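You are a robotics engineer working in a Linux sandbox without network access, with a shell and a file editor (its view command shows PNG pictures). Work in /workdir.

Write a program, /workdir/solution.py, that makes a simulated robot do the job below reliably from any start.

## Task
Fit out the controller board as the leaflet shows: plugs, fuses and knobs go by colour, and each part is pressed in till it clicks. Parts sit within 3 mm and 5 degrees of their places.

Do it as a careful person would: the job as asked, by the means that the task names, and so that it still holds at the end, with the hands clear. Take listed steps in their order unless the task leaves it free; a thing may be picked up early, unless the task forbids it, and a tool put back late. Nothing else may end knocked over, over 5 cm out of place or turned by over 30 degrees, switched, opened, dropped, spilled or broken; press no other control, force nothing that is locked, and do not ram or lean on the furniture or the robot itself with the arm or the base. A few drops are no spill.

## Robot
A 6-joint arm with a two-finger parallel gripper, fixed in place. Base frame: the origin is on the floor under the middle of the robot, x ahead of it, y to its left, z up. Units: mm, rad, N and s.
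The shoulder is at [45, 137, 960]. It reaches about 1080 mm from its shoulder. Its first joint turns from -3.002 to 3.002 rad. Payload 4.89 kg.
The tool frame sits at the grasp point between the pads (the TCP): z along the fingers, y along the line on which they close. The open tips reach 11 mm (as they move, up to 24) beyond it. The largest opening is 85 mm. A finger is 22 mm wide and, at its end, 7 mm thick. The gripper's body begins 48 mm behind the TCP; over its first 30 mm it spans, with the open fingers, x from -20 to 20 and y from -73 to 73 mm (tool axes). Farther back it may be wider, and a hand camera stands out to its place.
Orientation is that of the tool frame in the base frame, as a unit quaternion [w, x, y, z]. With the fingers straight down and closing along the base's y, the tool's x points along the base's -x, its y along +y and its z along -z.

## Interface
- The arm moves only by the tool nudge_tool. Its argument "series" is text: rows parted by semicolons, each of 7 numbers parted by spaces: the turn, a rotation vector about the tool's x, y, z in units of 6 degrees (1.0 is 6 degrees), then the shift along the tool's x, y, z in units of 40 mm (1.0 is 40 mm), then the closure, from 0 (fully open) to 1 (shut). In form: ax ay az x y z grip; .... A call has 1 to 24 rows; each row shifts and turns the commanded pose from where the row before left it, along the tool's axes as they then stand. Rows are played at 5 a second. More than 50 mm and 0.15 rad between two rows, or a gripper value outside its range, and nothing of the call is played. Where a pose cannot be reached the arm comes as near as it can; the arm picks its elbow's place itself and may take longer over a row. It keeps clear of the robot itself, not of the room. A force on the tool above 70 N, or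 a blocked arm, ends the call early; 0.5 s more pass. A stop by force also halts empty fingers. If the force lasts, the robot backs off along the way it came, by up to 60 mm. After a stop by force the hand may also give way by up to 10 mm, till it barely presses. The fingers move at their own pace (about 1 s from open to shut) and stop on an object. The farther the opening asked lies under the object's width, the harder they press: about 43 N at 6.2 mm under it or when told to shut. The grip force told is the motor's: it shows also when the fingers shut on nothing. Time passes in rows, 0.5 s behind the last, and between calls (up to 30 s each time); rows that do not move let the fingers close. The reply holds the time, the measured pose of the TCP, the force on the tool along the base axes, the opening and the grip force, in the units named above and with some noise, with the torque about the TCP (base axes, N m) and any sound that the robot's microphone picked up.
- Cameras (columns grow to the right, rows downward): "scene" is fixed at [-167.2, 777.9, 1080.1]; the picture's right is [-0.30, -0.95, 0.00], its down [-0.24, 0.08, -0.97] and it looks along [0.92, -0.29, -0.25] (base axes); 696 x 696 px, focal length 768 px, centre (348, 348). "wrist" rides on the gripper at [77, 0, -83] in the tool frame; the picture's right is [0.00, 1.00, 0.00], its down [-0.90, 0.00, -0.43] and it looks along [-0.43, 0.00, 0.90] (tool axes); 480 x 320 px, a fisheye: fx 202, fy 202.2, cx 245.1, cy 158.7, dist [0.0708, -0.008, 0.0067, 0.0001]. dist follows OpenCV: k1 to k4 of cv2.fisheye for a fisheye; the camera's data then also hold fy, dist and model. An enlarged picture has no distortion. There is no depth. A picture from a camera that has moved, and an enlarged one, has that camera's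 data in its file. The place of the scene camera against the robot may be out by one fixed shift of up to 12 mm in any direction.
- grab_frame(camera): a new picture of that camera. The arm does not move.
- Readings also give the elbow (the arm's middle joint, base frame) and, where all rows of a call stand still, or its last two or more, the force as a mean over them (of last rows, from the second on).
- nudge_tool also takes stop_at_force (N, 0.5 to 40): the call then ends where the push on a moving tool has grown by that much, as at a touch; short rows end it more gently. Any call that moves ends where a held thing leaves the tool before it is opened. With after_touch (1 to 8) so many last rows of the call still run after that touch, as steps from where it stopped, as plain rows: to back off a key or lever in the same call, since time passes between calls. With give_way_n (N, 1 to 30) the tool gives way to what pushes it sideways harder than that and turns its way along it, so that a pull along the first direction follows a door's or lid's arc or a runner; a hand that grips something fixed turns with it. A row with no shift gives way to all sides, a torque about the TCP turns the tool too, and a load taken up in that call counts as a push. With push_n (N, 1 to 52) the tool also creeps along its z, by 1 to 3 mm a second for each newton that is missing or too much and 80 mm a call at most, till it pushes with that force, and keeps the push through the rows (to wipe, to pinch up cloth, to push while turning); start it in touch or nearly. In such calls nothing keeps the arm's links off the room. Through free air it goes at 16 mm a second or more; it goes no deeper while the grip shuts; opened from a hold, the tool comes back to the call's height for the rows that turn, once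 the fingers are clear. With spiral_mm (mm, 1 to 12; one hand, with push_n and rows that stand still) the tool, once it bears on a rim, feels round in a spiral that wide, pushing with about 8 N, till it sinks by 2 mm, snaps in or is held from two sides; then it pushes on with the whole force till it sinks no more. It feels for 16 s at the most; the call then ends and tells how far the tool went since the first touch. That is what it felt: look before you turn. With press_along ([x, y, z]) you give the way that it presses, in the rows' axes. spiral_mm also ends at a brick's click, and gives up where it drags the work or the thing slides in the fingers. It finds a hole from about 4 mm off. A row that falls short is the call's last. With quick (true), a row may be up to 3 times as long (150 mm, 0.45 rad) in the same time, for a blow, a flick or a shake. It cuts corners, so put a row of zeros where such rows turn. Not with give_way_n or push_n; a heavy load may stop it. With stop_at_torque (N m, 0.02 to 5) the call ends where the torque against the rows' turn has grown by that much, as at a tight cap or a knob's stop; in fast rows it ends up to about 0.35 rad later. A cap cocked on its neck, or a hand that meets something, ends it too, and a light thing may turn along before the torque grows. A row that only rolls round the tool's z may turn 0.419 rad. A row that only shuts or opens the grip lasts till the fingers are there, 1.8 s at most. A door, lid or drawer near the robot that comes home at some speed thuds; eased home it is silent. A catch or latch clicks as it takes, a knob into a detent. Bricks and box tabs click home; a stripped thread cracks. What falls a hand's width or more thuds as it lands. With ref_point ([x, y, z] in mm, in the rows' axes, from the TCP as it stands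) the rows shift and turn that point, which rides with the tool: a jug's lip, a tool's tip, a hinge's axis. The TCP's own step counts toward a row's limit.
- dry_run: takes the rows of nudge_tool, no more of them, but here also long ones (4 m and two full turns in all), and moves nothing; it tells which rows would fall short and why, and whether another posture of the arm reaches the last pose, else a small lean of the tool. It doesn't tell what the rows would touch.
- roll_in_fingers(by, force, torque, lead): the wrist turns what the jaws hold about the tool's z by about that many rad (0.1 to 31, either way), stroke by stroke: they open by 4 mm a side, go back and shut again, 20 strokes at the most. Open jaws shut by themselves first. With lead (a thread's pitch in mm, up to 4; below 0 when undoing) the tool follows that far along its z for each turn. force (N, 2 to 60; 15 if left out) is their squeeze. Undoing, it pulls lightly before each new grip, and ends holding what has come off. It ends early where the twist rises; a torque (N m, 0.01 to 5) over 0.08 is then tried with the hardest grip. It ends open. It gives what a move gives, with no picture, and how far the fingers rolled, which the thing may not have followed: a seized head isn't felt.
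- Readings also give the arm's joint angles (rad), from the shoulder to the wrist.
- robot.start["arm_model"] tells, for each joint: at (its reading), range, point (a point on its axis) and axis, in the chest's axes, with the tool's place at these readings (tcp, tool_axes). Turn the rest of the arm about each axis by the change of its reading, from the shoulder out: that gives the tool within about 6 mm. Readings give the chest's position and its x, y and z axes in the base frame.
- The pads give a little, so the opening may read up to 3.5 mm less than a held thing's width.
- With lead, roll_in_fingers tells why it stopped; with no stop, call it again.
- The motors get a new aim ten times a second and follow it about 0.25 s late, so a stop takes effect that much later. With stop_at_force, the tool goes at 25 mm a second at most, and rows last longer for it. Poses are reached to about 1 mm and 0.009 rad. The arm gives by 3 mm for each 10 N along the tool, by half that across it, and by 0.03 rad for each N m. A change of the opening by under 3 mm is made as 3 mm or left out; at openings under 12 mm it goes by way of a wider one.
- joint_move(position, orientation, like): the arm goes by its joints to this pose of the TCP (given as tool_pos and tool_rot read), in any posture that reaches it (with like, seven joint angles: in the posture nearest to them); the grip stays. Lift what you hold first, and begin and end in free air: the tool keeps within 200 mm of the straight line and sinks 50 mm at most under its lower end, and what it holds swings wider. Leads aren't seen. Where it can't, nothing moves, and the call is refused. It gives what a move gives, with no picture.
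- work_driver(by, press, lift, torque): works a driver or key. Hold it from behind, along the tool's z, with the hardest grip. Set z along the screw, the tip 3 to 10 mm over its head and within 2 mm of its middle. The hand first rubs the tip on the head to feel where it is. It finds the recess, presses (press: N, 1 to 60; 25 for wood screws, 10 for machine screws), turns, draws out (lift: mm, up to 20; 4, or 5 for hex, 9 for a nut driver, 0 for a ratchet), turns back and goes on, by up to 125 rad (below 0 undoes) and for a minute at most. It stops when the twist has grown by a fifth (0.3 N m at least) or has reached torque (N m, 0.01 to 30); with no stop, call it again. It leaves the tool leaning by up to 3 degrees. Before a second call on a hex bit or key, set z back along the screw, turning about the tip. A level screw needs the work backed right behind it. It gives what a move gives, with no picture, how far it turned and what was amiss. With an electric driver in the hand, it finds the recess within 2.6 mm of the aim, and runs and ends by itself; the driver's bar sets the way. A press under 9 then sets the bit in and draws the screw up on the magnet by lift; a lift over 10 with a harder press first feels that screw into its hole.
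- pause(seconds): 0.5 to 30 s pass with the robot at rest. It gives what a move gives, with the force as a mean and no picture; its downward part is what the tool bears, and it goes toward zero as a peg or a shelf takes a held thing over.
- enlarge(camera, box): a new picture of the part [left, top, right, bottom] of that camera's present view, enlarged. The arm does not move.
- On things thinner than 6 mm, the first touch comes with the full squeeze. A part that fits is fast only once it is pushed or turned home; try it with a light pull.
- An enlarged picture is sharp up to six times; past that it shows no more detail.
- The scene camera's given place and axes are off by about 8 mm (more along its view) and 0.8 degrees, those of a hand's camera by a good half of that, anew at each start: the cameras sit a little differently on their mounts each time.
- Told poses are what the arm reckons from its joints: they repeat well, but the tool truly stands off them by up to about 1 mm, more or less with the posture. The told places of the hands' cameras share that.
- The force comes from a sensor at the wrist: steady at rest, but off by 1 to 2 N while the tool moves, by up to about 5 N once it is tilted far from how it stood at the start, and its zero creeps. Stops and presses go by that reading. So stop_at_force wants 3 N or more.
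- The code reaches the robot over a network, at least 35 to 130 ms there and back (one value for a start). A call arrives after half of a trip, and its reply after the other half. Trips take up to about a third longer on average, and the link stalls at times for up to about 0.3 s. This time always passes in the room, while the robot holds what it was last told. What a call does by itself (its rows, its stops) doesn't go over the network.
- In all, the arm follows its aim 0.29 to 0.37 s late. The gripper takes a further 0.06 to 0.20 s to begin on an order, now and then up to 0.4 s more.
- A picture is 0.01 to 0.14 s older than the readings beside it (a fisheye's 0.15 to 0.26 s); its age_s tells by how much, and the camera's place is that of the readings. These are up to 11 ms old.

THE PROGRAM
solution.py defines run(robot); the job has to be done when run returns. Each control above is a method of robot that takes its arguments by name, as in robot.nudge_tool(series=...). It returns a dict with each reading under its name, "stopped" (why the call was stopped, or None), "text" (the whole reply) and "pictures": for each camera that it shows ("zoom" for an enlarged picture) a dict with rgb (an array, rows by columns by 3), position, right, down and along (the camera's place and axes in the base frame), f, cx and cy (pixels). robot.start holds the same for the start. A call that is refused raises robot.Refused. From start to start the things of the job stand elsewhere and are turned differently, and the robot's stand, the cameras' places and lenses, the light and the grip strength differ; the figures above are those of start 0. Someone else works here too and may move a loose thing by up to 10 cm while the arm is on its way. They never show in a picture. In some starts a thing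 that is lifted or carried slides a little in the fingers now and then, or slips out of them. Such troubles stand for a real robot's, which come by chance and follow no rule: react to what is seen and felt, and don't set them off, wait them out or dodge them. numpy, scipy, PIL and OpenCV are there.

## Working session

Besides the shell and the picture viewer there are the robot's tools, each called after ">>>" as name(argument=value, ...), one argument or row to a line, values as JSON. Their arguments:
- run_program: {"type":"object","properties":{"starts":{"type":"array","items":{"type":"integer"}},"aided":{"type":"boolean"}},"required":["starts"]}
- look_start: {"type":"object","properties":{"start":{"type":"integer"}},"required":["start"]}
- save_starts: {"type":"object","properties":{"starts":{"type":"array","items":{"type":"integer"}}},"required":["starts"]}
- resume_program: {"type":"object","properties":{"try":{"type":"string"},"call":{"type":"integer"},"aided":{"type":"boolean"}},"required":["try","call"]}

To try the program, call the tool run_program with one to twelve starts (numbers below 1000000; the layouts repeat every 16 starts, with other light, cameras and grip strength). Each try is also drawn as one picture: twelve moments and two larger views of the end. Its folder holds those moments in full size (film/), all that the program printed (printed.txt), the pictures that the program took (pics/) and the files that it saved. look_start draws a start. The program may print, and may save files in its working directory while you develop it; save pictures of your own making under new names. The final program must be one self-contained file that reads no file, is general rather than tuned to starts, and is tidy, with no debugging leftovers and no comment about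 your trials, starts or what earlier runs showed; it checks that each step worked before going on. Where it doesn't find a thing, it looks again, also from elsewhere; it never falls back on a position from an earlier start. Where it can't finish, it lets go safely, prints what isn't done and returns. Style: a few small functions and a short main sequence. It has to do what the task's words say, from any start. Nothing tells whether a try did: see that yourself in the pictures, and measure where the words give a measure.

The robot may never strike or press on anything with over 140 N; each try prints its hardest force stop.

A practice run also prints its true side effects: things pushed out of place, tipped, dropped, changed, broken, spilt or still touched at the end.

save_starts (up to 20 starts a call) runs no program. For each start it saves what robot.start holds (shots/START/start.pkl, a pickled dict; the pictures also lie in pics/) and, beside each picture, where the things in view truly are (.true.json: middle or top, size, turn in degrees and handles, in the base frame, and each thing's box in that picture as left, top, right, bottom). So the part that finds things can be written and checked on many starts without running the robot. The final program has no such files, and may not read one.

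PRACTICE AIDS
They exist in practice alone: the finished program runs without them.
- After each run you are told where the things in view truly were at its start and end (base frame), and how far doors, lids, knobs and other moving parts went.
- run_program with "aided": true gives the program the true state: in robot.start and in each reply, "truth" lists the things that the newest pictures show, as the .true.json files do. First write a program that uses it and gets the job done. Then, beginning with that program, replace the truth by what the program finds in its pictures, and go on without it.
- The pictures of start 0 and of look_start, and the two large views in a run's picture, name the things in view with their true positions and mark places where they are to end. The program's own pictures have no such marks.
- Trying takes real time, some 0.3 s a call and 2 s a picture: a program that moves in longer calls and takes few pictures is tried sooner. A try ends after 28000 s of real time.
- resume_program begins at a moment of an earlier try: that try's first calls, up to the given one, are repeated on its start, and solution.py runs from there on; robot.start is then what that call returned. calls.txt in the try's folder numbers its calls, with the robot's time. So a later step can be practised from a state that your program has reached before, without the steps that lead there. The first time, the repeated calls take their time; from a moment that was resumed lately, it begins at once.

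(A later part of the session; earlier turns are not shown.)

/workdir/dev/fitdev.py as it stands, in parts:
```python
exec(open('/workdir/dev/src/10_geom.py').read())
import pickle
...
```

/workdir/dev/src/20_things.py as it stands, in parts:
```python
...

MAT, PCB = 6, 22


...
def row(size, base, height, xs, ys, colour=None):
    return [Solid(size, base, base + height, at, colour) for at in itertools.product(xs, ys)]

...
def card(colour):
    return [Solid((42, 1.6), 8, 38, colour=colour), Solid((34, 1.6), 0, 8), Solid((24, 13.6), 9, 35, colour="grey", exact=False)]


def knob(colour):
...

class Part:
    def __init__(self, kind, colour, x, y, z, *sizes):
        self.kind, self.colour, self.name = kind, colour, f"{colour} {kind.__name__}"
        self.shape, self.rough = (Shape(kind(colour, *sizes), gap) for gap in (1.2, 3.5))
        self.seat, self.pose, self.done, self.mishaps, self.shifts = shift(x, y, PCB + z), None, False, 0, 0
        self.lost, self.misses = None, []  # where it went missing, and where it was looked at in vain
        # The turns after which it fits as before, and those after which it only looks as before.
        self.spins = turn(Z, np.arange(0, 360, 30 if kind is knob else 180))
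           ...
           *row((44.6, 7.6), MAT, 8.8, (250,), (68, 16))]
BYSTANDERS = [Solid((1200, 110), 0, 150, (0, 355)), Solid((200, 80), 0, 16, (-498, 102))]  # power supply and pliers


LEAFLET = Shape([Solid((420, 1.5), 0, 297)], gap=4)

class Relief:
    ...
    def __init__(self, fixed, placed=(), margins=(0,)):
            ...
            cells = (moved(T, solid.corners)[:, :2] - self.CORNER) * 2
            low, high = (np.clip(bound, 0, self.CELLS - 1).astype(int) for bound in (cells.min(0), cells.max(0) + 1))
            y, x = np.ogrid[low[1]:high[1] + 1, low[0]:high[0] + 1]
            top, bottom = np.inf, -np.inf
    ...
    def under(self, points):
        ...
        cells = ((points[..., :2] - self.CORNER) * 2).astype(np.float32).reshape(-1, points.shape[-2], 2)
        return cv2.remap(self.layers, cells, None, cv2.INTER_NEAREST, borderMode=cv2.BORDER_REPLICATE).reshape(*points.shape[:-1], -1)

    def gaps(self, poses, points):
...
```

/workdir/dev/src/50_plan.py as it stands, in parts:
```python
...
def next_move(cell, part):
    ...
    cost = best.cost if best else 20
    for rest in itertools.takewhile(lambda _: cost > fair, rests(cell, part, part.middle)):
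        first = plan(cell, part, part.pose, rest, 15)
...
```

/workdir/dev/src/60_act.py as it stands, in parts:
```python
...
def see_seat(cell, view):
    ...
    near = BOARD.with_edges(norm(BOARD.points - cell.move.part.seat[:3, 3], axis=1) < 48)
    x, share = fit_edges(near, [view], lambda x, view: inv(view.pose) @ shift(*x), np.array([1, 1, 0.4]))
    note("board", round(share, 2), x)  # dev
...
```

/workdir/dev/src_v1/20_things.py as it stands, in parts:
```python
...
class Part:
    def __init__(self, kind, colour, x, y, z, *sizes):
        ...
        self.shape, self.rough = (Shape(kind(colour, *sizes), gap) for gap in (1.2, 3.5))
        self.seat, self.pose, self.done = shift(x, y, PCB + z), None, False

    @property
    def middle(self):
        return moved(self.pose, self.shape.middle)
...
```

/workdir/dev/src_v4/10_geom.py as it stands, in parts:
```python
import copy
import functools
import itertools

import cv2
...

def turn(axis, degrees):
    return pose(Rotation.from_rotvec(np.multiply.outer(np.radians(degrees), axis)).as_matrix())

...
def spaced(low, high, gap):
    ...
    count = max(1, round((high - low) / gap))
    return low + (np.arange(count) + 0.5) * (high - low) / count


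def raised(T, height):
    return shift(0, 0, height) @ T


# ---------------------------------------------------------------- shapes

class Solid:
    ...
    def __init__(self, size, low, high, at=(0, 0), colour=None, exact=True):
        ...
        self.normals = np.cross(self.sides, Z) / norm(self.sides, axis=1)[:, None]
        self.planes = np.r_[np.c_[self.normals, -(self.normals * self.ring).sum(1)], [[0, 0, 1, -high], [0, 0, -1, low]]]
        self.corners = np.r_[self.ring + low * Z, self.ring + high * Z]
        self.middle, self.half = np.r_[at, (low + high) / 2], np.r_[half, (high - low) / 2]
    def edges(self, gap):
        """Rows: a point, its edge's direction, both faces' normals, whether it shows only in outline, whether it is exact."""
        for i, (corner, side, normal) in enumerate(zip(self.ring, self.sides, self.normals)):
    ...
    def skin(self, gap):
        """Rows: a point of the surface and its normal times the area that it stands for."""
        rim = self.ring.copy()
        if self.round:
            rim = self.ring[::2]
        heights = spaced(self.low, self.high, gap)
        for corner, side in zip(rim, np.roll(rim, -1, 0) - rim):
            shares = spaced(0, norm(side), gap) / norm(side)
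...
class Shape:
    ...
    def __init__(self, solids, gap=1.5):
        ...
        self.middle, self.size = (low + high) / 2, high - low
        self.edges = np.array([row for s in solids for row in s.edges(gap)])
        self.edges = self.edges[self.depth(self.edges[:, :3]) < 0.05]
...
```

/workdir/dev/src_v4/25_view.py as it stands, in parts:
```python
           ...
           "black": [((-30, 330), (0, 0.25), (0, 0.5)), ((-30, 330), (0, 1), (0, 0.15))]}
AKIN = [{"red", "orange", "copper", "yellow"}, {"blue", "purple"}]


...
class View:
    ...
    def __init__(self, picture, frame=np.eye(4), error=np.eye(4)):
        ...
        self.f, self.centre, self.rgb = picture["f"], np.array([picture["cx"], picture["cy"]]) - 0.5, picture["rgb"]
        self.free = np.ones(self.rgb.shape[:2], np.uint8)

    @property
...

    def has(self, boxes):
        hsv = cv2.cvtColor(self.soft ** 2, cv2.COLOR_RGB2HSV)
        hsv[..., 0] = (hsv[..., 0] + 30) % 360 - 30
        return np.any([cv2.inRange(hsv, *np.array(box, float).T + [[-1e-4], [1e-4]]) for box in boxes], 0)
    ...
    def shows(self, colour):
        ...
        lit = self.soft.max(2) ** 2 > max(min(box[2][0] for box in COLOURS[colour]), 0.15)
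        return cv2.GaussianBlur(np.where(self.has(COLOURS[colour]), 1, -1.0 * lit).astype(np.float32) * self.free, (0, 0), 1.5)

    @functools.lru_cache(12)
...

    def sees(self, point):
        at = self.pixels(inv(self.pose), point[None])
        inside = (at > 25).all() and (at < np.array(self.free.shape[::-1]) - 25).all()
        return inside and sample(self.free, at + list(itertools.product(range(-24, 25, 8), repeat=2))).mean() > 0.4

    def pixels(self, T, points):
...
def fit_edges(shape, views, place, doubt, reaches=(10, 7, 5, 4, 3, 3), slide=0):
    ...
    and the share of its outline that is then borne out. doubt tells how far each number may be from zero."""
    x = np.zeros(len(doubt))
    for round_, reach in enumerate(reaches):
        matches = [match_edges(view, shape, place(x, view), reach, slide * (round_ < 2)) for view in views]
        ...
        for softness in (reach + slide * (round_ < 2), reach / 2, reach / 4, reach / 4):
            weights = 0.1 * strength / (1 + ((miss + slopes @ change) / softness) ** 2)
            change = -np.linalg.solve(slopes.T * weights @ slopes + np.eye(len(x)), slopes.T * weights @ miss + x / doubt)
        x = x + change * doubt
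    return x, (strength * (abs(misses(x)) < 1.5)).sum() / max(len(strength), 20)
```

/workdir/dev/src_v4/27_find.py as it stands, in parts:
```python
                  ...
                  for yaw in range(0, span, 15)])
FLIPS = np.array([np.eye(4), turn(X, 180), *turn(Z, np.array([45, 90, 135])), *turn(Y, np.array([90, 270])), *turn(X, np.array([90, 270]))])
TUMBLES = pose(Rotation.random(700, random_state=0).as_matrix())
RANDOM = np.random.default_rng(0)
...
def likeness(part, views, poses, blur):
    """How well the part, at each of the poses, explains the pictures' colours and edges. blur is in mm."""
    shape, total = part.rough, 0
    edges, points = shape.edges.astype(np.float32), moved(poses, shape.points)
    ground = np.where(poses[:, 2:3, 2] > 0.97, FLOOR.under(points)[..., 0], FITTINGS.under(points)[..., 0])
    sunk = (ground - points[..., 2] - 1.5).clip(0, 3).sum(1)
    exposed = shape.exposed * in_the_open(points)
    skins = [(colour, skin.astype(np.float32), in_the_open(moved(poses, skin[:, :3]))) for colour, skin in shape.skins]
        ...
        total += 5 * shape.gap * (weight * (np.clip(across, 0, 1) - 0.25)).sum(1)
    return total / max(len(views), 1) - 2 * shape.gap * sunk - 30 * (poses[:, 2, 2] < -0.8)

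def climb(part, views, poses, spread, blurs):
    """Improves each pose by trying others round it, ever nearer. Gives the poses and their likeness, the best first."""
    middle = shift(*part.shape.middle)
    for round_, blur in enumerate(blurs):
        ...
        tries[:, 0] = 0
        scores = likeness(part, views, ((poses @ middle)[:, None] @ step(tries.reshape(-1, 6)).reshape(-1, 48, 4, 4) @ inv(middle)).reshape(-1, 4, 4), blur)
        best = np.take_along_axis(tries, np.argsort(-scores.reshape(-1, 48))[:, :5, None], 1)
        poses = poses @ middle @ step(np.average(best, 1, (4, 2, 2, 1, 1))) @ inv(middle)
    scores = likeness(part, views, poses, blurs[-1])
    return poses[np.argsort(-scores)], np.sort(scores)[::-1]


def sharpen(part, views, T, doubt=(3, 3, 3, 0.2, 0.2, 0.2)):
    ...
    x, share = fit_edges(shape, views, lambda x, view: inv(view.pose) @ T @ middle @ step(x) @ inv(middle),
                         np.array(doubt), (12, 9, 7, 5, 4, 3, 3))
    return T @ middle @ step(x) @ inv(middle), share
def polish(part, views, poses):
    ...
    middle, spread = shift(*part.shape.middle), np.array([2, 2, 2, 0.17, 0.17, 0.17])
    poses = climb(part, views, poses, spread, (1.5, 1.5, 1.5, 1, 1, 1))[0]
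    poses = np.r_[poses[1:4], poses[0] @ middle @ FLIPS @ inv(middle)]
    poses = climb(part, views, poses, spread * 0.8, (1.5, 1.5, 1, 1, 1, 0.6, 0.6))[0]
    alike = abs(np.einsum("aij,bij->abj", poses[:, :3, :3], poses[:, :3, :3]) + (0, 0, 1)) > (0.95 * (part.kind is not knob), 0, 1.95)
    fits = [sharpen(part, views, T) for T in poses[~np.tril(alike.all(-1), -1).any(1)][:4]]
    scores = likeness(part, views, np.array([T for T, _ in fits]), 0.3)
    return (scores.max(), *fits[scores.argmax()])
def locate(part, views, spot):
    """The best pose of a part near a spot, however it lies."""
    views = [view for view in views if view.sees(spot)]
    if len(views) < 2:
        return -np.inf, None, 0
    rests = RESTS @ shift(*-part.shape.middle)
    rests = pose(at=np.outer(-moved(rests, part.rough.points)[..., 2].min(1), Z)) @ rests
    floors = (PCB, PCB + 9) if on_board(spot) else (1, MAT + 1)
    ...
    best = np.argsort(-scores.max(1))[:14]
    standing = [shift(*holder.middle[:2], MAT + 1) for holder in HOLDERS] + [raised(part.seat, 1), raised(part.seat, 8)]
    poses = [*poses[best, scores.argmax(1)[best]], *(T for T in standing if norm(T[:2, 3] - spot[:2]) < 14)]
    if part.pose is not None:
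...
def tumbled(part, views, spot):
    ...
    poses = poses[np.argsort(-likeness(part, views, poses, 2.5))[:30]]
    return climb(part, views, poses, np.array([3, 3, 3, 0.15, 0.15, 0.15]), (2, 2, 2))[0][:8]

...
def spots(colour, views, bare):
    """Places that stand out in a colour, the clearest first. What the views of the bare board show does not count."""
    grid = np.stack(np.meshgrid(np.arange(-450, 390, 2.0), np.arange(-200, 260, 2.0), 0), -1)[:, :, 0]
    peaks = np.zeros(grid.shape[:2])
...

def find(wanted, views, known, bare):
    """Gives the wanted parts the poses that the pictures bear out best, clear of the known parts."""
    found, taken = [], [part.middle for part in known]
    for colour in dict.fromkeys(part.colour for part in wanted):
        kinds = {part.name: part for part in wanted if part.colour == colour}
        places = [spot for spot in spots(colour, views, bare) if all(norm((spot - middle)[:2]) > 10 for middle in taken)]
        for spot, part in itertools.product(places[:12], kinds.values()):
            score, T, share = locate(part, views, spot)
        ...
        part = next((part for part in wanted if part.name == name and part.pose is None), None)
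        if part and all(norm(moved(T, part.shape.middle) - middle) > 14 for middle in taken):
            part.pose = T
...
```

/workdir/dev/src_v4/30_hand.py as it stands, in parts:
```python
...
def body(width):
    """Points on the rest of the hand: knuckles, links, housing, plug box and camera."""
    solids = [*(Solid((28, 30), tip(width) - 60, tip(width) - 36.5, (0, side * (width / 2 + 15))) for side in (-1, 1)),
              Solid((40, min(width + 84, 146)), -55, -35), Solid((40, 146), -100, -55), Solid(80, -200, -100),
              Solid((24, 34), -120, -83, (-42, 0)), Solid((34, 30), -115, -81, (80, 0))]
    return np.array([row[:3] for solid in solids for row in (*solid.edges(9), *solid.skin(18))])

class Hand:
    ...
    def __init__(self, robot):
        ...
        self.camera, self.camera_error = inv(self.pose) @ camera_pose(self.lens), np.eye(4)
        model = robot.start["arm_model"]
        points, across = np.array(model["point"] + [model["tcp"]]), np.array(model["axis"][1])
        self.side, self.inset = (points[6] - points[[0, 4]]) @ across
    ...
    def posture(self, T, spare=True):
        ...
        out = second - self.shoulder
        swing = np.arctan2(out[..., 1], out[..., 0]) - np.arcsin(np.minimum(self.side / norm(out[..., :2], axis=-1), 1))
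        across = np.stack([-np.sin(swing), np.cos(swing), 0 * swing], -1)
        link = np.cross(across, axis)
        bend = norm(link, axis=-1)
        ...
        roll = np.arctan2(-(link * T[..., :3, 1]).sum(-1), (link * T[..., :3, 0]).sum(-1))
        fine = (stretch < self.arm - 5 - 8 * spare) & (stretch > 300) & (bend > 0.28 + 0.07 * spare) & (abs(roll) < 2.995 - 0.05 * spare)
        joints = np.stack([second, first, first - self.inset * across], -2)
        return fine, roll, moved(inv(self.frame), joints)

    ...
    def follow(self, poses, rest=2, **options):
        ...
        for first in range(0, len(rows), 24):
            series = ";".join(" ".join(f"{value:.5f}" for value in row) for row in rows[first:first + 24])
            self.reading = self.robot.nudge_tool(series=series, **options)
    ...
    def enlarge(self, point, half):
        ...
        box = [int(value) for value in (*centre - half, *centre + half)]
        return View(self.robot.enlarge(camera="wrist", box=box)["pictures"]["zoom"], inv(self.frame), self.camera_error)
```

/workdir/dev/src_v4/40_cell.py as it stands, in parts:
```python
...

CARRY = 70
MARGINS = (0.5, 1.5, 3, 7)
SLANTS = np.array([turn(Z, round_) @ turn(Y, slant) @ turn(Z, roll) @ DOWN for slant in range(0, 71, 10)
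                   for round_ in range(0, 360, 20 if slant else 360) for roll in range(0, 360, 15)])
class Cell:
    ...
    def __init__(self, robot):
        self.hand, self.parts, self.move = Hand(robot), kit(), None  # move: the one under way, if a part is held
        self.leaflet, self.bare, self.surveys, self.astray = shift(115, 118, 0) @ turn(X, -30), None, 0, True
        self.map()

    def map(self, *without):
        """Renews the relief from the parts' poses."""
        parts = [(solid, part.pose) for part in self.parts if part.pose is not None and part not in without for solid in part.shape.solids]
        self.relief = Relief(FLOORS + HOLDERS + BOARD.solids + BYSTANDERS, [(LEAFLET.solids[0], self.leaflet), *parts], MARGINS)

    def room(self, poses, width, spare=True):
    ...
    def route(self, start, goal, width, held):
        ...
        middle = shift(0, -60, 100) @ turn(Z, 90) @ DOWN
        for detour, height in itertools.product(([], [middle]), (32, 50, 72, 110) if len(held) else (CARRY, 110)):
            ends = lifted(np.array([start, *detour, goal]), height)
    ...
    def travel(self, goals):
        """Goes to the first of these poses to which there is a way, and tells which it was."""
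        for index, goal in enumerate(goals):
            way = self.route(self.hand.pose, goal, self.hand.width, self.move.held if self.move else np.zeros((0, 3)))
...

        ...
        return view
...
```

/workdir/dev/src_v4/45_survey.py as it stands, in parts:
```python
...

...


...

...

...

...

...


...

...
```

```bash
cd /workdir; wc -l solution.py; cmp solution.py dev/solution_021.py && echo same; pgrep -af "t_cross|t_hand" ; grep -n "compress" dev/src/60_act.py; ls runs | tail -4
```

```text
1287 solution.py
same
47:        fits = [(seen, share), *itertools.compress(fits, scores[1:] >= scores[0])]
021_start221
022_start214
022_start215
022_start216
```

```bash
cd /workdir/dev; export OMP_NUM_THREADS=1 OPENBLAS_NUM_THREADS=1; cat > /tmp/lf.py <<'E'
exec(open('/workdir/dev/data.py').read())
ims=[]
for s in STARTS:
    d=load(s); vs=[unpack(v) for v in d['survey']]
    im=ortho(vs,shift(0,0,PCB),(-115,115),(-80,80),1.6)
    ims.append((np.sqrt(im/255.)*255).astype(np.uint8))
mont(ims,4,labels=STARTS)
E
python3 /tmp/lf.py
```

```text
(no output)
```

View /tmp/m.png

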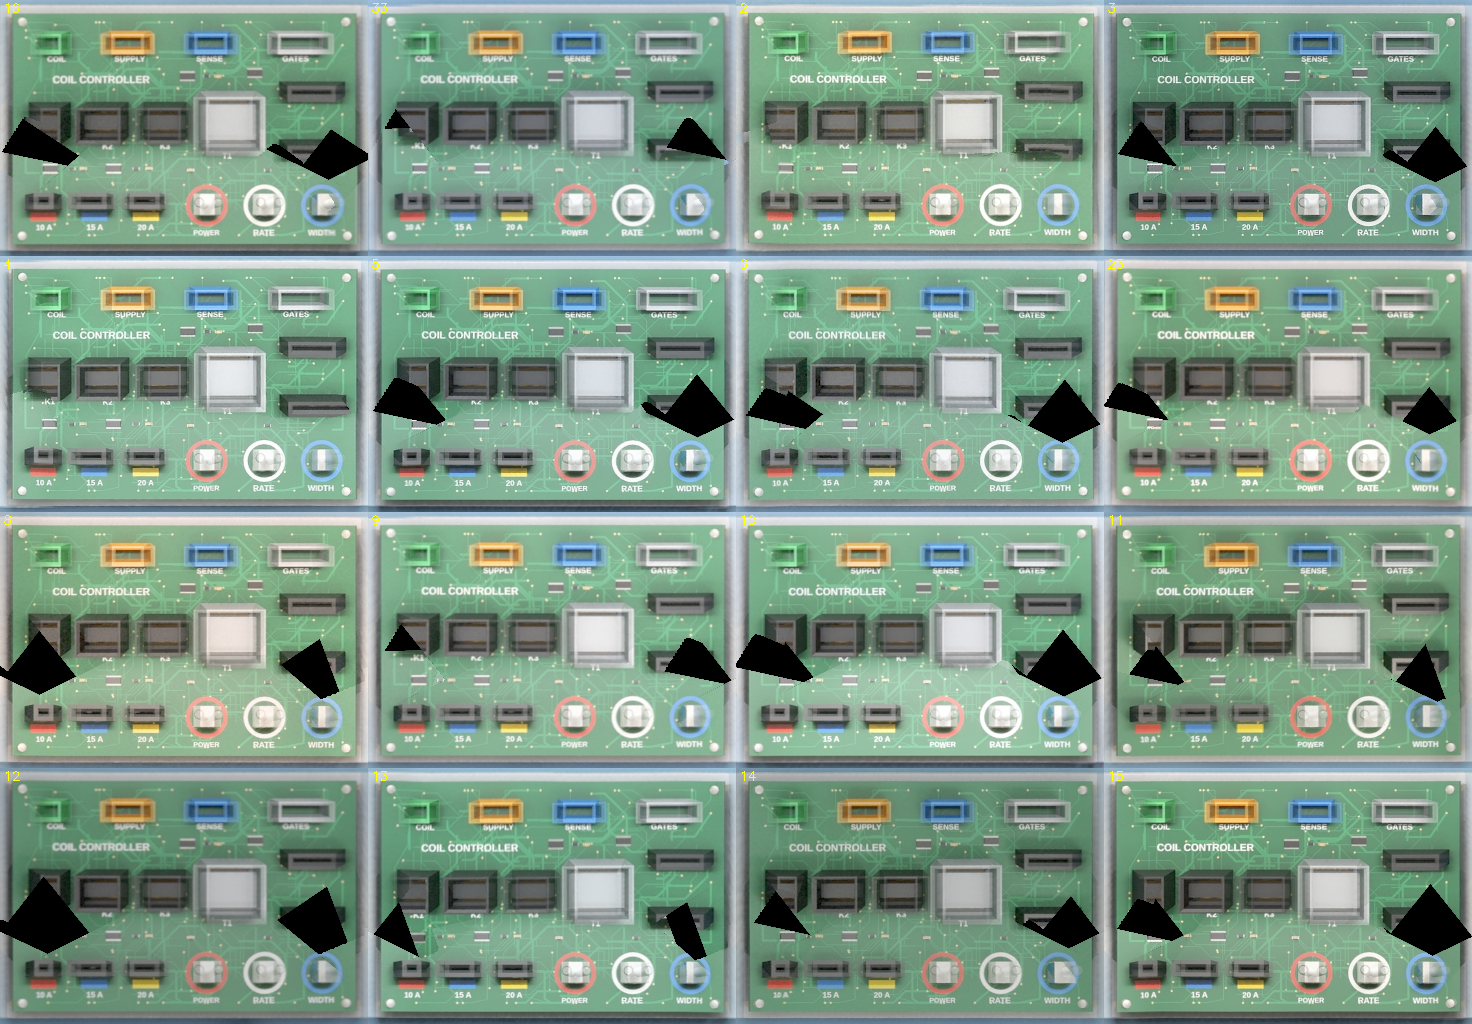

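```bash
cd /workdir/dev; rm -rf src_v5; cp -r src src_v5; awk 'length>120 && !/# dev$/ {n[FILENAME]++} END {for (f in n) print f, n[f]}' src/*.py | sort; python3 -c "import black" 2>&1 | tail -1; python3 -c "import pycodestyle" 2>&1 | tail -1; sed -n 1,200p t_find.py | cut -c1-220
```

```text
src/10_geom.py 2
src/20_things.py 2
src/25_view.py 2
src/27_find.py 4
src/30_hand.py 1
src/40_cell.py 4
src/45_survey.py 7
src/50_plan.py 11
src/60_act.py 4
ModuleNotFoundError: No module named 'black'
ModuleNotFoundError: No module named 'pycodestyle'
__name__='x'; exec(open('ref.py').read())
R={**pickle.load(open('ref0.pkl','rb')),**pickle.load(open('ref1.pkl','rb'))}
def diff(p,A,B):
    d=norm(moved(A,p.shape.middle)-moved(B,p.shape.middle))
    if p.kind is knob: return d,np.degrees(np.arccos(np.clip(A[:3,2]@B[:3,2],-1,1)))
    return d,min(np.degrees(norm(unstep(inv(A)@B@turn(Z,a))[3:])) for a in range(0,360,90 if p.kind is transformer else 180))
def go(s):
    D=load(s); V=[unpack(d) for d in D['survey']]
    for v in V: v.cover(LEAFLET.solids,shift(115,118,0)@turn(X,-30))
    P=kit(); t=time.time(); found=find(P,V,[]); line=[]
    for k,p in enumerate(P):
        if p.pose is None: line.append('[%s none]'%p.name); continue
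        c=[(diff(p,p.pose,R[s,i][0]),i) for i in range(16) if K[IDX[i]].name==p.name]; (d,a),i=min(c)
        line.append('%d/%.2f'%p.score+('[%s %d d%.1f a%d q%.2f]'%(p.name,i,d,a,R[s,i][1]) if d>1.5 or a>8 else ''))
    print(s,len(found),'%.0fs'%(time.time()-t),' '.join(line),flush=True)
    return [p.pose for p in P]
if sys.argv[0].endswith('t_find.py'):
    out={s:go(s) for s in STARTS[int(sys.argv[1])::2]}; pickle.dump(out,open('found%s.pkl'%sys.argv[1],'wb'))
```

```bash
cd /workdir/dev; cat > /tmp/edit1.py <<'E'
def sub(f,a,b):
    s=open('src/'+f).read(); assert s.count(a)==1,(f,a,s.count(a)); open('src/'+f,'w').write(s.replace(a,b))

# ---- geometry
f='10_geom.py'
sub(f,'''def turn(axis, degrees):
''','''def raised(T, height):
    return shift(0, 0, height) @ T


def turn(axis, degrees):
''')
sub(f,'''    return low + (np.arange(count) + 0.5) * (high - low) / count


def raised(T, height):
    return shift(0, 0, height) @ T
''','''    return low + (np.arange(count) + 0.5) * (high - low) / count
''')
sub(f,'''        self.planes = np.r_[np.c_[self.normals, -(self.normals * self.ring).sum(1)], [[0, 0, 1, -high], [0, 0, -1, low]]]
''','''        walls = np.c_[self.normals, -(self.normals * self.ring).sum(1)]
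        self.planes = np.r_[walls, [[0, 0, 1, -high], [0, 0, -1, low]]]
''')
sub(f,'''"""Rows: a point, its edge's direction, both faces' normals, whether it shows only in outline, whether it is exact."""''',
      '''"""Rows: a point, its edge's direction, both faces' normals, whether it shows only in outline, and exact."""''')
sub(f,'''        rim = self.ring.copy()
        if self.round:
            rim = self.ring[::2]
        heights = spaced(self.low, self.high, gap)
''','''        rim, heights = self.ring[::2] if self.round else self.ring, spaced(self.low, self.high, gap)
''')

# ---- kit
f='20_things.py'
sub(f,"MAT, PCB = 6, 22\n","MAT, PCB = 6, 22  # heights over the table\n")
sub(f,'''    return [Solid((42, 1.6), 8, 38, colour=colour), Solid((34, 1.6), 0, 8), Solid((24, 13.6), 9, 35, colour="grey", exact=False)]
''','''    return [Solid((42, 1.6), 8, 38, colour=colour), Solid((34, 1.6), 0, 8),
            Solid((24, 13.6), 9, 35, colour="grey", exact=False)]
''')
sub(f,'''class Part:
    def __init__''','''class Part:
    """One of the things to be fitted: its shape, its seat on the board, and its pose if that is known."""

    def __init__''')
sub(f,'''        self.seat, self.pose, self.done, self.mishaps, self.shifts = shift(x, y, PCB + z), None, False, 0, 0
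        self.lost, self.misses = None, []  # where it went missing, and where it was looked at in vain
''','''        self.seat, self.pose, self.done = shift(x, y, PCB + z), None, False
        self.mishaps, self.shifts = 0, 0  # how often it has given trouble, and has been laid aside
        self.lost, self.misses = None, []  # a place to search round, and those where it was looked at in vain
''')
sub(f,'''BYSTANDERS = [Solid((1200, 110), 0, 150, (0, 355)), Solid((200, 80), 0, 16, (-498, 102))]  # power supply and pliers


LEAFLET''','''BYSTANDERS = [Solid((1200, 110), 0, 150, (0, 355)), Solid((200, 80), 0, 16, (-498, 102))]  # power supply and pliers
LEAFLET''')
sub(f,'''            low, high = (np.clip(bound, 0, self.CELLS - 1).astype(int) for bound in (cells.min(0), cells.max(0) + 1))
''','''            low, high = np.clip([cells.min(0), cells.max(0) + 1], 0, self.CELLS - 1).astype(int)
''')
sub(f,'''        return cv2.remap(self.layers, cells, None, cv2.INTER_NEAREST, borderMode=cv2.BORDER_REPLICATE).reshape(*points.shape[:-1], -1)
''','''        heights = cv2.remap(self.layers, cells, None, cv2.INTER_NEAREST, borderMode=cv2.BORDER_REPLICATE)
        return heights.reshape(*points.shape[:-1], -1)
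''')

# ---- pictures
f='25_view.py'
sub(f,'''AKIN = [{"red", "orange", "copper", "yellow"}, {"blue", "purple"}]
''','''AKIN = [{"red", "orange", "copper", "yellow"}, {"blue", "purple"}]  # colours that light and shade can confuse
''')
sub(f,'''        self.free = np.ones(self.rgb.shape[:2], np.uint8)
''','''        self.free = np.ones(self.rgb.shape[:2], np.uint8)  # the pixels that count
''')
sub(f,'''    def has(self, boxes):
''','''    def has(self, boxes):
        """Per pixel: whether it lies in one of these ranges of colour."""
''')
sub(f,'''        return cv2.GaussianBlur(np.where(self.has(COLOURS[colour]), 1, -1.0 * lit).astype(np.float32) * self.free, (0, 0), 1.5)
''','''        verdict = np.where(self.has(COLOURS[colour]), 1, -1.0 * lit).astype(np.float32)
        return cv2.GaussianBlur(verdict * self.free, (0, 0), 1.5)
''')
sub(f,'''    def sees(self, point):
''','''    def sees(self, point):
        """Whether a point and its surroundings are in sight."""
''')
sub(f,'''        return inside and sample(self.free, at + list(itertools.product(range(-24, 25, 8), repeat=2))).mean() > 0.4
''','''        return inside and sample(self.free, at + list(product(range(-24, 25, 8), repeat=2))).mean() > 0.4
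''')
sub(f,'''            weights = 0.1 * strength / (1 + ((miss + slopes @ change) / softness) ** 2)
            change = -np.linalg.solve(slopes.T * weights @ slopes + np.eye(len(x)), slopes.T * weights @ miss + x / doubt)
''','''            weighted = slopes.T * (0.1 * strength / (1 + ((miss + slopes @ change) / softness) ** 2))
            change = -np.linalg.solve(weighted @ slopes + np.eye(len(x)), weighted @ miss + x / doubt)
''')

# ---- finding
f='27_find.py'
sub(f,'''FLIPS = np.array([np.eye(4), turn(X, 180), *turn(Z, np.array([45, 90, 135])), *turn(Y, np.array([90, 270])), *turn(X, np.array([90, 270]))])
''','''FLIPS = np.array([np.eye(4), turn(X, 180), *turn(Z, (45, 90, 135)), *turn(Y, (90, 270)), *turn(X, (90, 270))])
''')
sub(f,'''    shape, total = part.rough, 0
    edges, points = shape.edges.astype(np.float32), moved(poses, shape.points)
    ground = np.where(poses[:, 2:3, 2] > 0.97, FLOOR.under(points)[..., 0], FITTINGS.under(points)[..., 0])
    sunk = (ground - points[..., 2] - 1.5).clip(0, 3).sum(1)
''','''    shape, total = part.rough, 0
    edges, points = shape.edges.astype(np.float32), moved(poses, shape.points)
    ground = np.where(poses[:, 2:3, 2] > 0.97, FLOOR.under(points)[..., 0], FITTINGS.under(points)[..., 0])
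    buried = (ground - points[..., 2] - 1.5).clip(0, 3).sum(1)
''')
sub(f,"2 * shape.gap * sunk - 30","2 * shape.gap * buried - 30")
sub(f,'''    """Improves each pose by trying others round it, ever nearer. Gives the poses and their likeness, the best first."""
''','''    """Improves each pose by trying others round it, ever nearer. Gives the poses, the best first."""
''')
sub(f,'''        scores = likeness(part, views, ((poses @ middle)[:, None] @ step(tries.reshape(-1, 6)).reshape(-1, 48, 4, 4) @ inv(middle)).reshape(-1, 4, 4), blur)
        best = np.take_along_axis(tries, np.argsort(-scores.reshape(-1, 48))[:, :5, None], 1)
''','''        near = (poses @ middle)[:, None] @ step(tries.reshape(-1, 6)).reshape(-1, 48, 4, 4) @ inv(middle)
        scores = likeness(part, views, near.reshape(-1, 4, 4), blur).reshape(-1, 48)
        best = np.take_along_axis(tries, np.argsort(-scores)[:, :5, None], 1)
''')
sub(f,'''    scores = likeness(part, views, poses, blurs[-1])
    return poses[np.argsort(-scores)], np.sort(scores)[::-1]
''','''    return poses[np.argsort(-likeness(part, views, poses, blurs[-1]))]
''')
sub(f,"(1.5, 1.5, 1.5, 1, 1, 1))[0]","(1.5, 1.5, 1.5, 1, 1, 1))")
sub(f,"(1.5, 1.5, 1, 1, 1, 0.6, 0.6))[0]","(1.5, 1.5, 1, 1, 1, 0.6, 0.6))")
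sub(f,"(2, 2, 2))[0][:8]","(2, 2, 2))[:8]")
sub(f,'''    alike = abs(np.einsum("aij,bij->abj", poses[:, :3, :3], poses[:, :3, :3]) + (0, 0, 1)) > (0.95 * (part.kind is not knob), 0, 1.95)
    fits = [sharpen(part, views, T) for T in poses[~np.tril(alike.all(-1), -1).any(1)][:4]]
''','''    cosines = np.einsum("aij,bij->jab", poses[:, :3, :3], poses[:, :3, :3])
    alike = (cosines[2] > 0.95) & ((abs(cosines[0]) > 0.95) | (part.kind is knob))
    fits = [sharpen(part, views, T) for T in poses[~np.tril(alike, -1).any(1)][:4]]
''')
sub(f,'''    """The best pose of a part near a spot, however it lies."""''','''    """The best pose of a part near a spot, however it lies; as polish gives it."""''')
sub(f,'''    standing = [shift(*holder.middle[:2], MAT + 1) for holder in HOLDERS] + [raised(part.seat, 1), raised(part.seat, 8)]
''','''    standing = [*(shift(*holder.middle[:2], MAT + 1) for holder in HOLDERS), raised(part.seat, 1), raised(part.seat, 8)]
''')
sub(f,'''    """Places that stand out in a colour, the clearest first. What the views of the bare board show does not count."""
''','''    """Places that stand out in a colour, the clearest first. What the bare board shows does not count."""
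''')
sub(f,'''        places = [spot for spot in spots(colour, views, bare) if all(norm((spot - middle)[:2]) > 10 for middle in taken)]
''','''        places = [spot for spot in spots(colour, views, bare) if all(norm((spot - other)[:2]) > 10 for other in taken)]
''')
sub(f,"norm(moved(T, part.shape.middle) - middle) > 14 for middle in taken","norm(moved(T, part.shape.middle) - other) > 14 for other in taken")

# ---- hand
f='30_hand.py'
sub(f,'''    solids = [*(Solid((28, 30), tip(width) - 60, tip(width) - 36.5, (0, side * (width / 2 + 15))) for side in (-1, 1)),
''','''    solids = [*row((28, 30), tip(width) - 60, 23.5, (0,), (-width / 2 - 15, width / 2 + 15)),
''')
sub(f,"    return np.array([row[:3] for solid in solids for row in (*solid.edges(9), *solid.skin(18))])","    return np.array([entry[:3] for solid in solids for entry in (*solid.edges(9), *solid.skin(18))])")
sub(f,'''        model = robot.start["arm_model"]
''','''        # The arm's lengths and offsets, for telling which poses it reaches.
        model = robot.start["arm_model"]
''')
sub(f,'''        swing = np.arctan2(out[..., 1], out[..., 0]) - np.arcsin(np.minimum(self.side / norm(out[..., :2], axis=-1), 1))
''','''        swing = np.arctan2(out[..., 1], out[..., 0])
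        swing = swing - np.arcsin(np.minimum(self.side / norm(out[..., :2], axis=-1), 1))
''')
sub(f,'''        fine = (stretch < self.arm - 5 - 8 * spare) & (stretch > 300) & (bend > 0.28 + 0.07 * spare) & (abs(roll) < 2.995 - 0.05 * spare)
''','''        fine = (stretch < self.arm - 5 - 8 * spare) & (stretch > 300)
        fine = fine & (bend > 0.28 + 0.07 * spare) & (abs(roll) < 2.995 - 0.05 * spare)
''')
sub(f,'''            series = ";".join(" ".join(f"{value:.5f}" for value in row) for row in rows[first:first + 24])''',
      '''            series = ";".join(" ".join(f"{value:.5f}" for value in values) for values in rows[first:first + 24])''')
sub(f,'''        return View(self.robot.enlarge(camera="wrist", box=box)["pictures"]["zoom"], inv(self.frame), self.camera_error)
''','''        picture = self.robot.enlarge(camera="wrist", box=box)["pictures"]["zoom"]
        return View(picture, inv(self.frame), self.camera_error)
''')
sub('10_geom.py',"        self.edges = np.array([row for s in solids for row in s.edges(gap)])","        self.edges = np.array([edge for s in solids for edge in s.edges(gap)])")

# ---- cell
f='40_cell.py'
sub(f,'''CARRY = 70
MARGINS = (0.5, 1.5, 3, 7)
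''','''CARRY = 70  # the height at which the empty hand travels
MARGINS = (0.5, 1.5, 3, 7)
''')
sub(f,'''        self.leaflet, self.bare, self.surveys, self.astray = shift(115, 118, 0) @ turn(X, -30), None, 0, True
''','''        self.astray, self.surveys, self.bare = True, 0, None  # astray: the board has to be found; bare: views of it
        self.leaflet = shift(115, 118, 0) @ turn(X, -30)  # a place to keep clear of until it has been seen
''')
sub(f,'''        parts = [(solid, part.pose) for part in self.parts if part.pose is not None and part not in without for solid in part.shape.solids]
        self.relief = Relief(FLOORS + HOLDERS + BOARD.solids + BYSTANDERS, [(LEAFLET.solids[0], self.leaflet), *parts], MARGINS)
''','''        parts = [part for part in self.parts if part.pose is not None and part not in without]
        placed = [(LEAFLET.solids[0], self.leaflet), *((solid, p.pose) for p in parts for solid in p.shape.solids)]
        self.relief = Relief(FLOORS + HOLDERS + BOARD.solids + BYSTANDERS, placed, MARGINS)
''')
sub(f,'''        for detour, height in itertools.product(([], [middle]), (32, 50, 72, 110) if len(held) else (CARRY, 110)):''',
      '''        for detour, height in product(([], [middle]), (32, 50, 72, 110) if len(held) else (CARRY, 110)):''')
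sub(f,'''        for index, goal in enumerate(goals):
            way = self.route(self.hand.pose, goal, self.hand.width, self.move.held if self.move else np.zeros((0, 3)))
''','''        held = self.move.held if self.move else np.zeros((0, 3))
        for index, goal in enumerate(goals):
            way = self.route(self.hand.pose, goal, self.hand.width, held)
''')
sub(f,'''        poses = np.concatenate([shift(*point) @ SLANTS @ shift(0, 0, -far) @ inv(sight) for far in (distance, distance + 60)])
''','''        poses = np.concatenate([shift(*point) @ SLANTS @ shift(0, 0, -distance - more) @ inv(sight) for more in (0, 60)])
''')
sub(f,'''        swing = norm(poses[:, :3, 2] - hand.pose[:3, 2], axis=1) + abs(hand.posture(poses)[1] - hand.posture(hand.pose)[1])
''','''        swing = norm(poses[:, :3, 2] - hand.pose[:3, 2], axis=1)
        swing += abs(hand.posture(poses)[1] - hand.posture(hand.pose)[1])
''')
sub(f,'''    def picture(self, point, half):
''','''    def picture(self, point, half):
        """An enlarged picture from where the hand is, without the fingers."""
''')

# ---- survey
f='45_survey.py'
sub(f,'''    mask = cv2.morphologyEx(((green > 1.25 * red) & (green > 1.1 * blue) & (green > 0.1)).astype(np.uint8), cv2.MORPH_CLOSE, np.ones((9, 9)))
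''','''    mask = ((green > 1.25 * red) & (green > 1.1 * blue) & (green > 0.1)).astype(np.uint8)
    mask = cv2.morphologyEx(mask, cv2.MORPH_CLOSE, np.ones((9, 9)))
''')
sub(f,'''    """Sets the work frame roughly, from a look down on the green board. height is a first guess."""
''','''    """Sets the work frame roughly, from a look down on the green board: first where the scene camera shows green,
    then round the front of the robot. height is a first guess, which the board's size in the picture corrects."""
''')
sub(f,'''    spots = [scene.on_level(patch, height).mean(0) for patch in green_patches(scene)]
    for spot in spots + [''','''    greens = [scene.on_level(patch, height).mean(0) for patch in green_patches(scene)]
    for spot in greens + [''')
sub(f,'''                frame = shift(*eye + (np.r_[middle, height] - eye) * scale - PCB * Z) @ turn(Z, angle + 90 * (sides[0] < sides[1]))
''','''                origin = eye + (np.r_[middle, height] - eye) * scale - PCB * Z
                frame = shift(*origin) @ turn(Z, angle + 90 * (sides[0] < sides[1]))
''')
sub(f,'''def toward(bearing, slant):
''','''def toward(bearing, slant):
    """A direction by its bearing and its slant from the vertical, in degrees."""
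''')
sub(f,'''    """Finds the board's exact pose and the hand camera's true place on the tool from views all round."""
    sights = ((-60, -90, 50), (60, -90, 0), (60, -20, 50), (-60, 0, 20), (0, 70, 30), (60, 130, 30), (-60, 180, 50), (60, 200, 10))
''','''    """Finds the board's exact pose and the hand camera's true place on the tool from views all round.
    Tells whether the pictures bear them out."""
    sights = ((-60, -90, 50), (60, -90, 0), (60, -20, 50), (-60, 0, 20),
              (0, 70, 30), (60, 130, 30), (-60, 180, 50), (60, 200, 10))
''')
sub(f,'''        x, share = fit_edges(BOARD, views, lambda x, view: inv(view.pose @ step(x[:6])) @ board(x), doubt, (8, 8, 6, 4, 3, 3), slide)
''','''        x, share = fit_edges(BOARD, views, lambda x, view: inv(view.pose @ step(x[:6])) @ board(x),
                             doubt, (8, 8, 6, 4, 3, 3), slide)
''')
sub(f,'''def find_leaflet(cell, views):
    def leaflet(x, along):
        return shift(along + x[0], 119 + x[1], 0) @ turn(Z, x[2]) @ turn(X, -30)

    views = [view for view in views if view.pose[1, 3] > 0]
    fits = [(*fit_edges(LEAFLET, views, lambda x, view: inv(view.pose) @ leaflet(x, along), np.array([4, 3, 1]), (8, 6, 4, 3)), along)
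            for along in range(95, 140, 5)]
    x, share, along = max(fits, key=lambda fit: fit[1])
    cell.leaflet = leaflet(x, along)
    note("leaflet", cell.leaflet[:3, 3], x[2], [round(fit[1], 2) for fit in fits])  # dev
''','''def find_leaflet(views):
    """The pose of the leaflet behind the board."""
    views, fits = [view for view in views if view.pose[1, 3] > 0], []
    for along in range(95, 140, 5):
        def leaflet(x):
            return shift(along + x[0], 119 + x[1], 0) @ turn(Z, x[2]) @ turn(X, -30)

        x, share = fit_edges(LEAFLET, views, lambda x, view: inv(view.pose) @ leaflet(x), (4, 3, 1), (8, 6, 4, 3))
        fits.append((share, leaflet(x)))
    note("leaflet", [(round(float(fit[0]), 2), round(fit[1][0, 3])) for fit in fits])  # dev
    return max(fits, key=lambda fit: fit[0])[1]
''')
sub(f,'''        cell.bare = views
        find_leaflet(cell, views)
''','''        cell.bare, cell.leaflet = views, find_leaflet(views)
''')
sub(f,'''    find([part for part in cell.parts if part.pose is None], views, [part for part in cell.parts if part.pose is not None], cell.bare)
''','''    find(cell.parts, views, cell.bare)
''')
sub('27_find.py','''def find(wanted, views, known, bare):
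    """Gives the wanted parts the poses that the pictures bear out best, clear of the known parts."""
    found, taken = [], [part.middle for part in known]
''','''def find(parts, views, bare):
    """Gives the parts that have no pose those that the pictures bear out best, clear of the other parts."""
    wanted = [part for part in parts if part.pose is None]
    found, taken = [], [part.middle for part in parts if part.pose is not None]
''')
sub(f,'''def gone(part, views):
    views = [view for view in views if view.sees(part.middle)]
''','''def gone(part, views):
    """Whether the pictures show that a part is no longer at its pose."""
    views = [view for view in views if view.sees(part.middle)]
''')
sub(f,'''    return len(views) > 1 and (likeness(part, views, part.pose[None], 1)[0] < 50 or sharpen(part, views, part.pose)[1] < 0.3)
''','''    if len(views) < 2:
        return False
    return likeness(part, views, part.pose[None], 1)[0] < 50 or sharpen(part, views, part.pose)[1] < 0.3
''')
sub('25_view.py','''    x = np.zeros(len(doubt))
''','''    x, doubt = np.zeros(len(doubt)), np.array(doubt)
''')
sub('27_find.py',"                         np.array(doubt), (12, 9, 7, 5, 4, 3, 3))","                         doubt, (12, 9, 7, 5, 4, 3, 3))")
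sub(f,"    doubt = np.array([6, 6, 6, 0.01, 0.01, 0.01, 10, 10, 10, 3])","    doubt = (6, 6, 6, 0.01, 0.01, 0.01, 10, 10, 10, 3)  # the camera's shift and turn, then the board's")
sub('60_act.py',"np.array([1, 1, 0.4]))","(1, 1, 0.4))")
E
python3 /tmp/edit1.py; sed -i 's/itertools\.product/product/g; s/itertools\.islice/islice/; s/itertools\.takewhile/takewhile/; s/itertools\.compress/compress/' src/*.py
python3 - <<'E'
s=open('/workdir/dev/src/10_geom.py').read()
s=s.replace("import copy\nimport functools\nimport itertools\n","import copy\nimport functools\nfrom itertools import compress, islice, product, takewhile\n")
open('/workdir/dev/src/10_geom.py','w').write(s)
E
grep -n itertools src/*.py; awk 'length>120 && !/# dev$/ {print FILENAME": "FNR": "length}' src/*.py
```

```text
src/10_geom.py:3:from itertools import compress, islice, product, takewhile
src/40_cell.py: 65: 121
src/50_plan.py: 40: 125
src/50_plan.py: 57: 135
src/50_plan.py: 68: 130
src/50_plan.py: 79: 122
src/50_plan.py: 80: 136
src/50_plan.py: 92: 148
src/50_plan.py: 130: 124
src/50_plan.py: 132: 136
src/50_plan.py: 163: 124
src/50_plan.py: 165: 129
src/50_plan.py: 184: 127
src/60_act.py: 20: 122
src/60_act.py: 62: 122
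src/60_act.py: 93: 143
src/60_act.py: 132: 147
```

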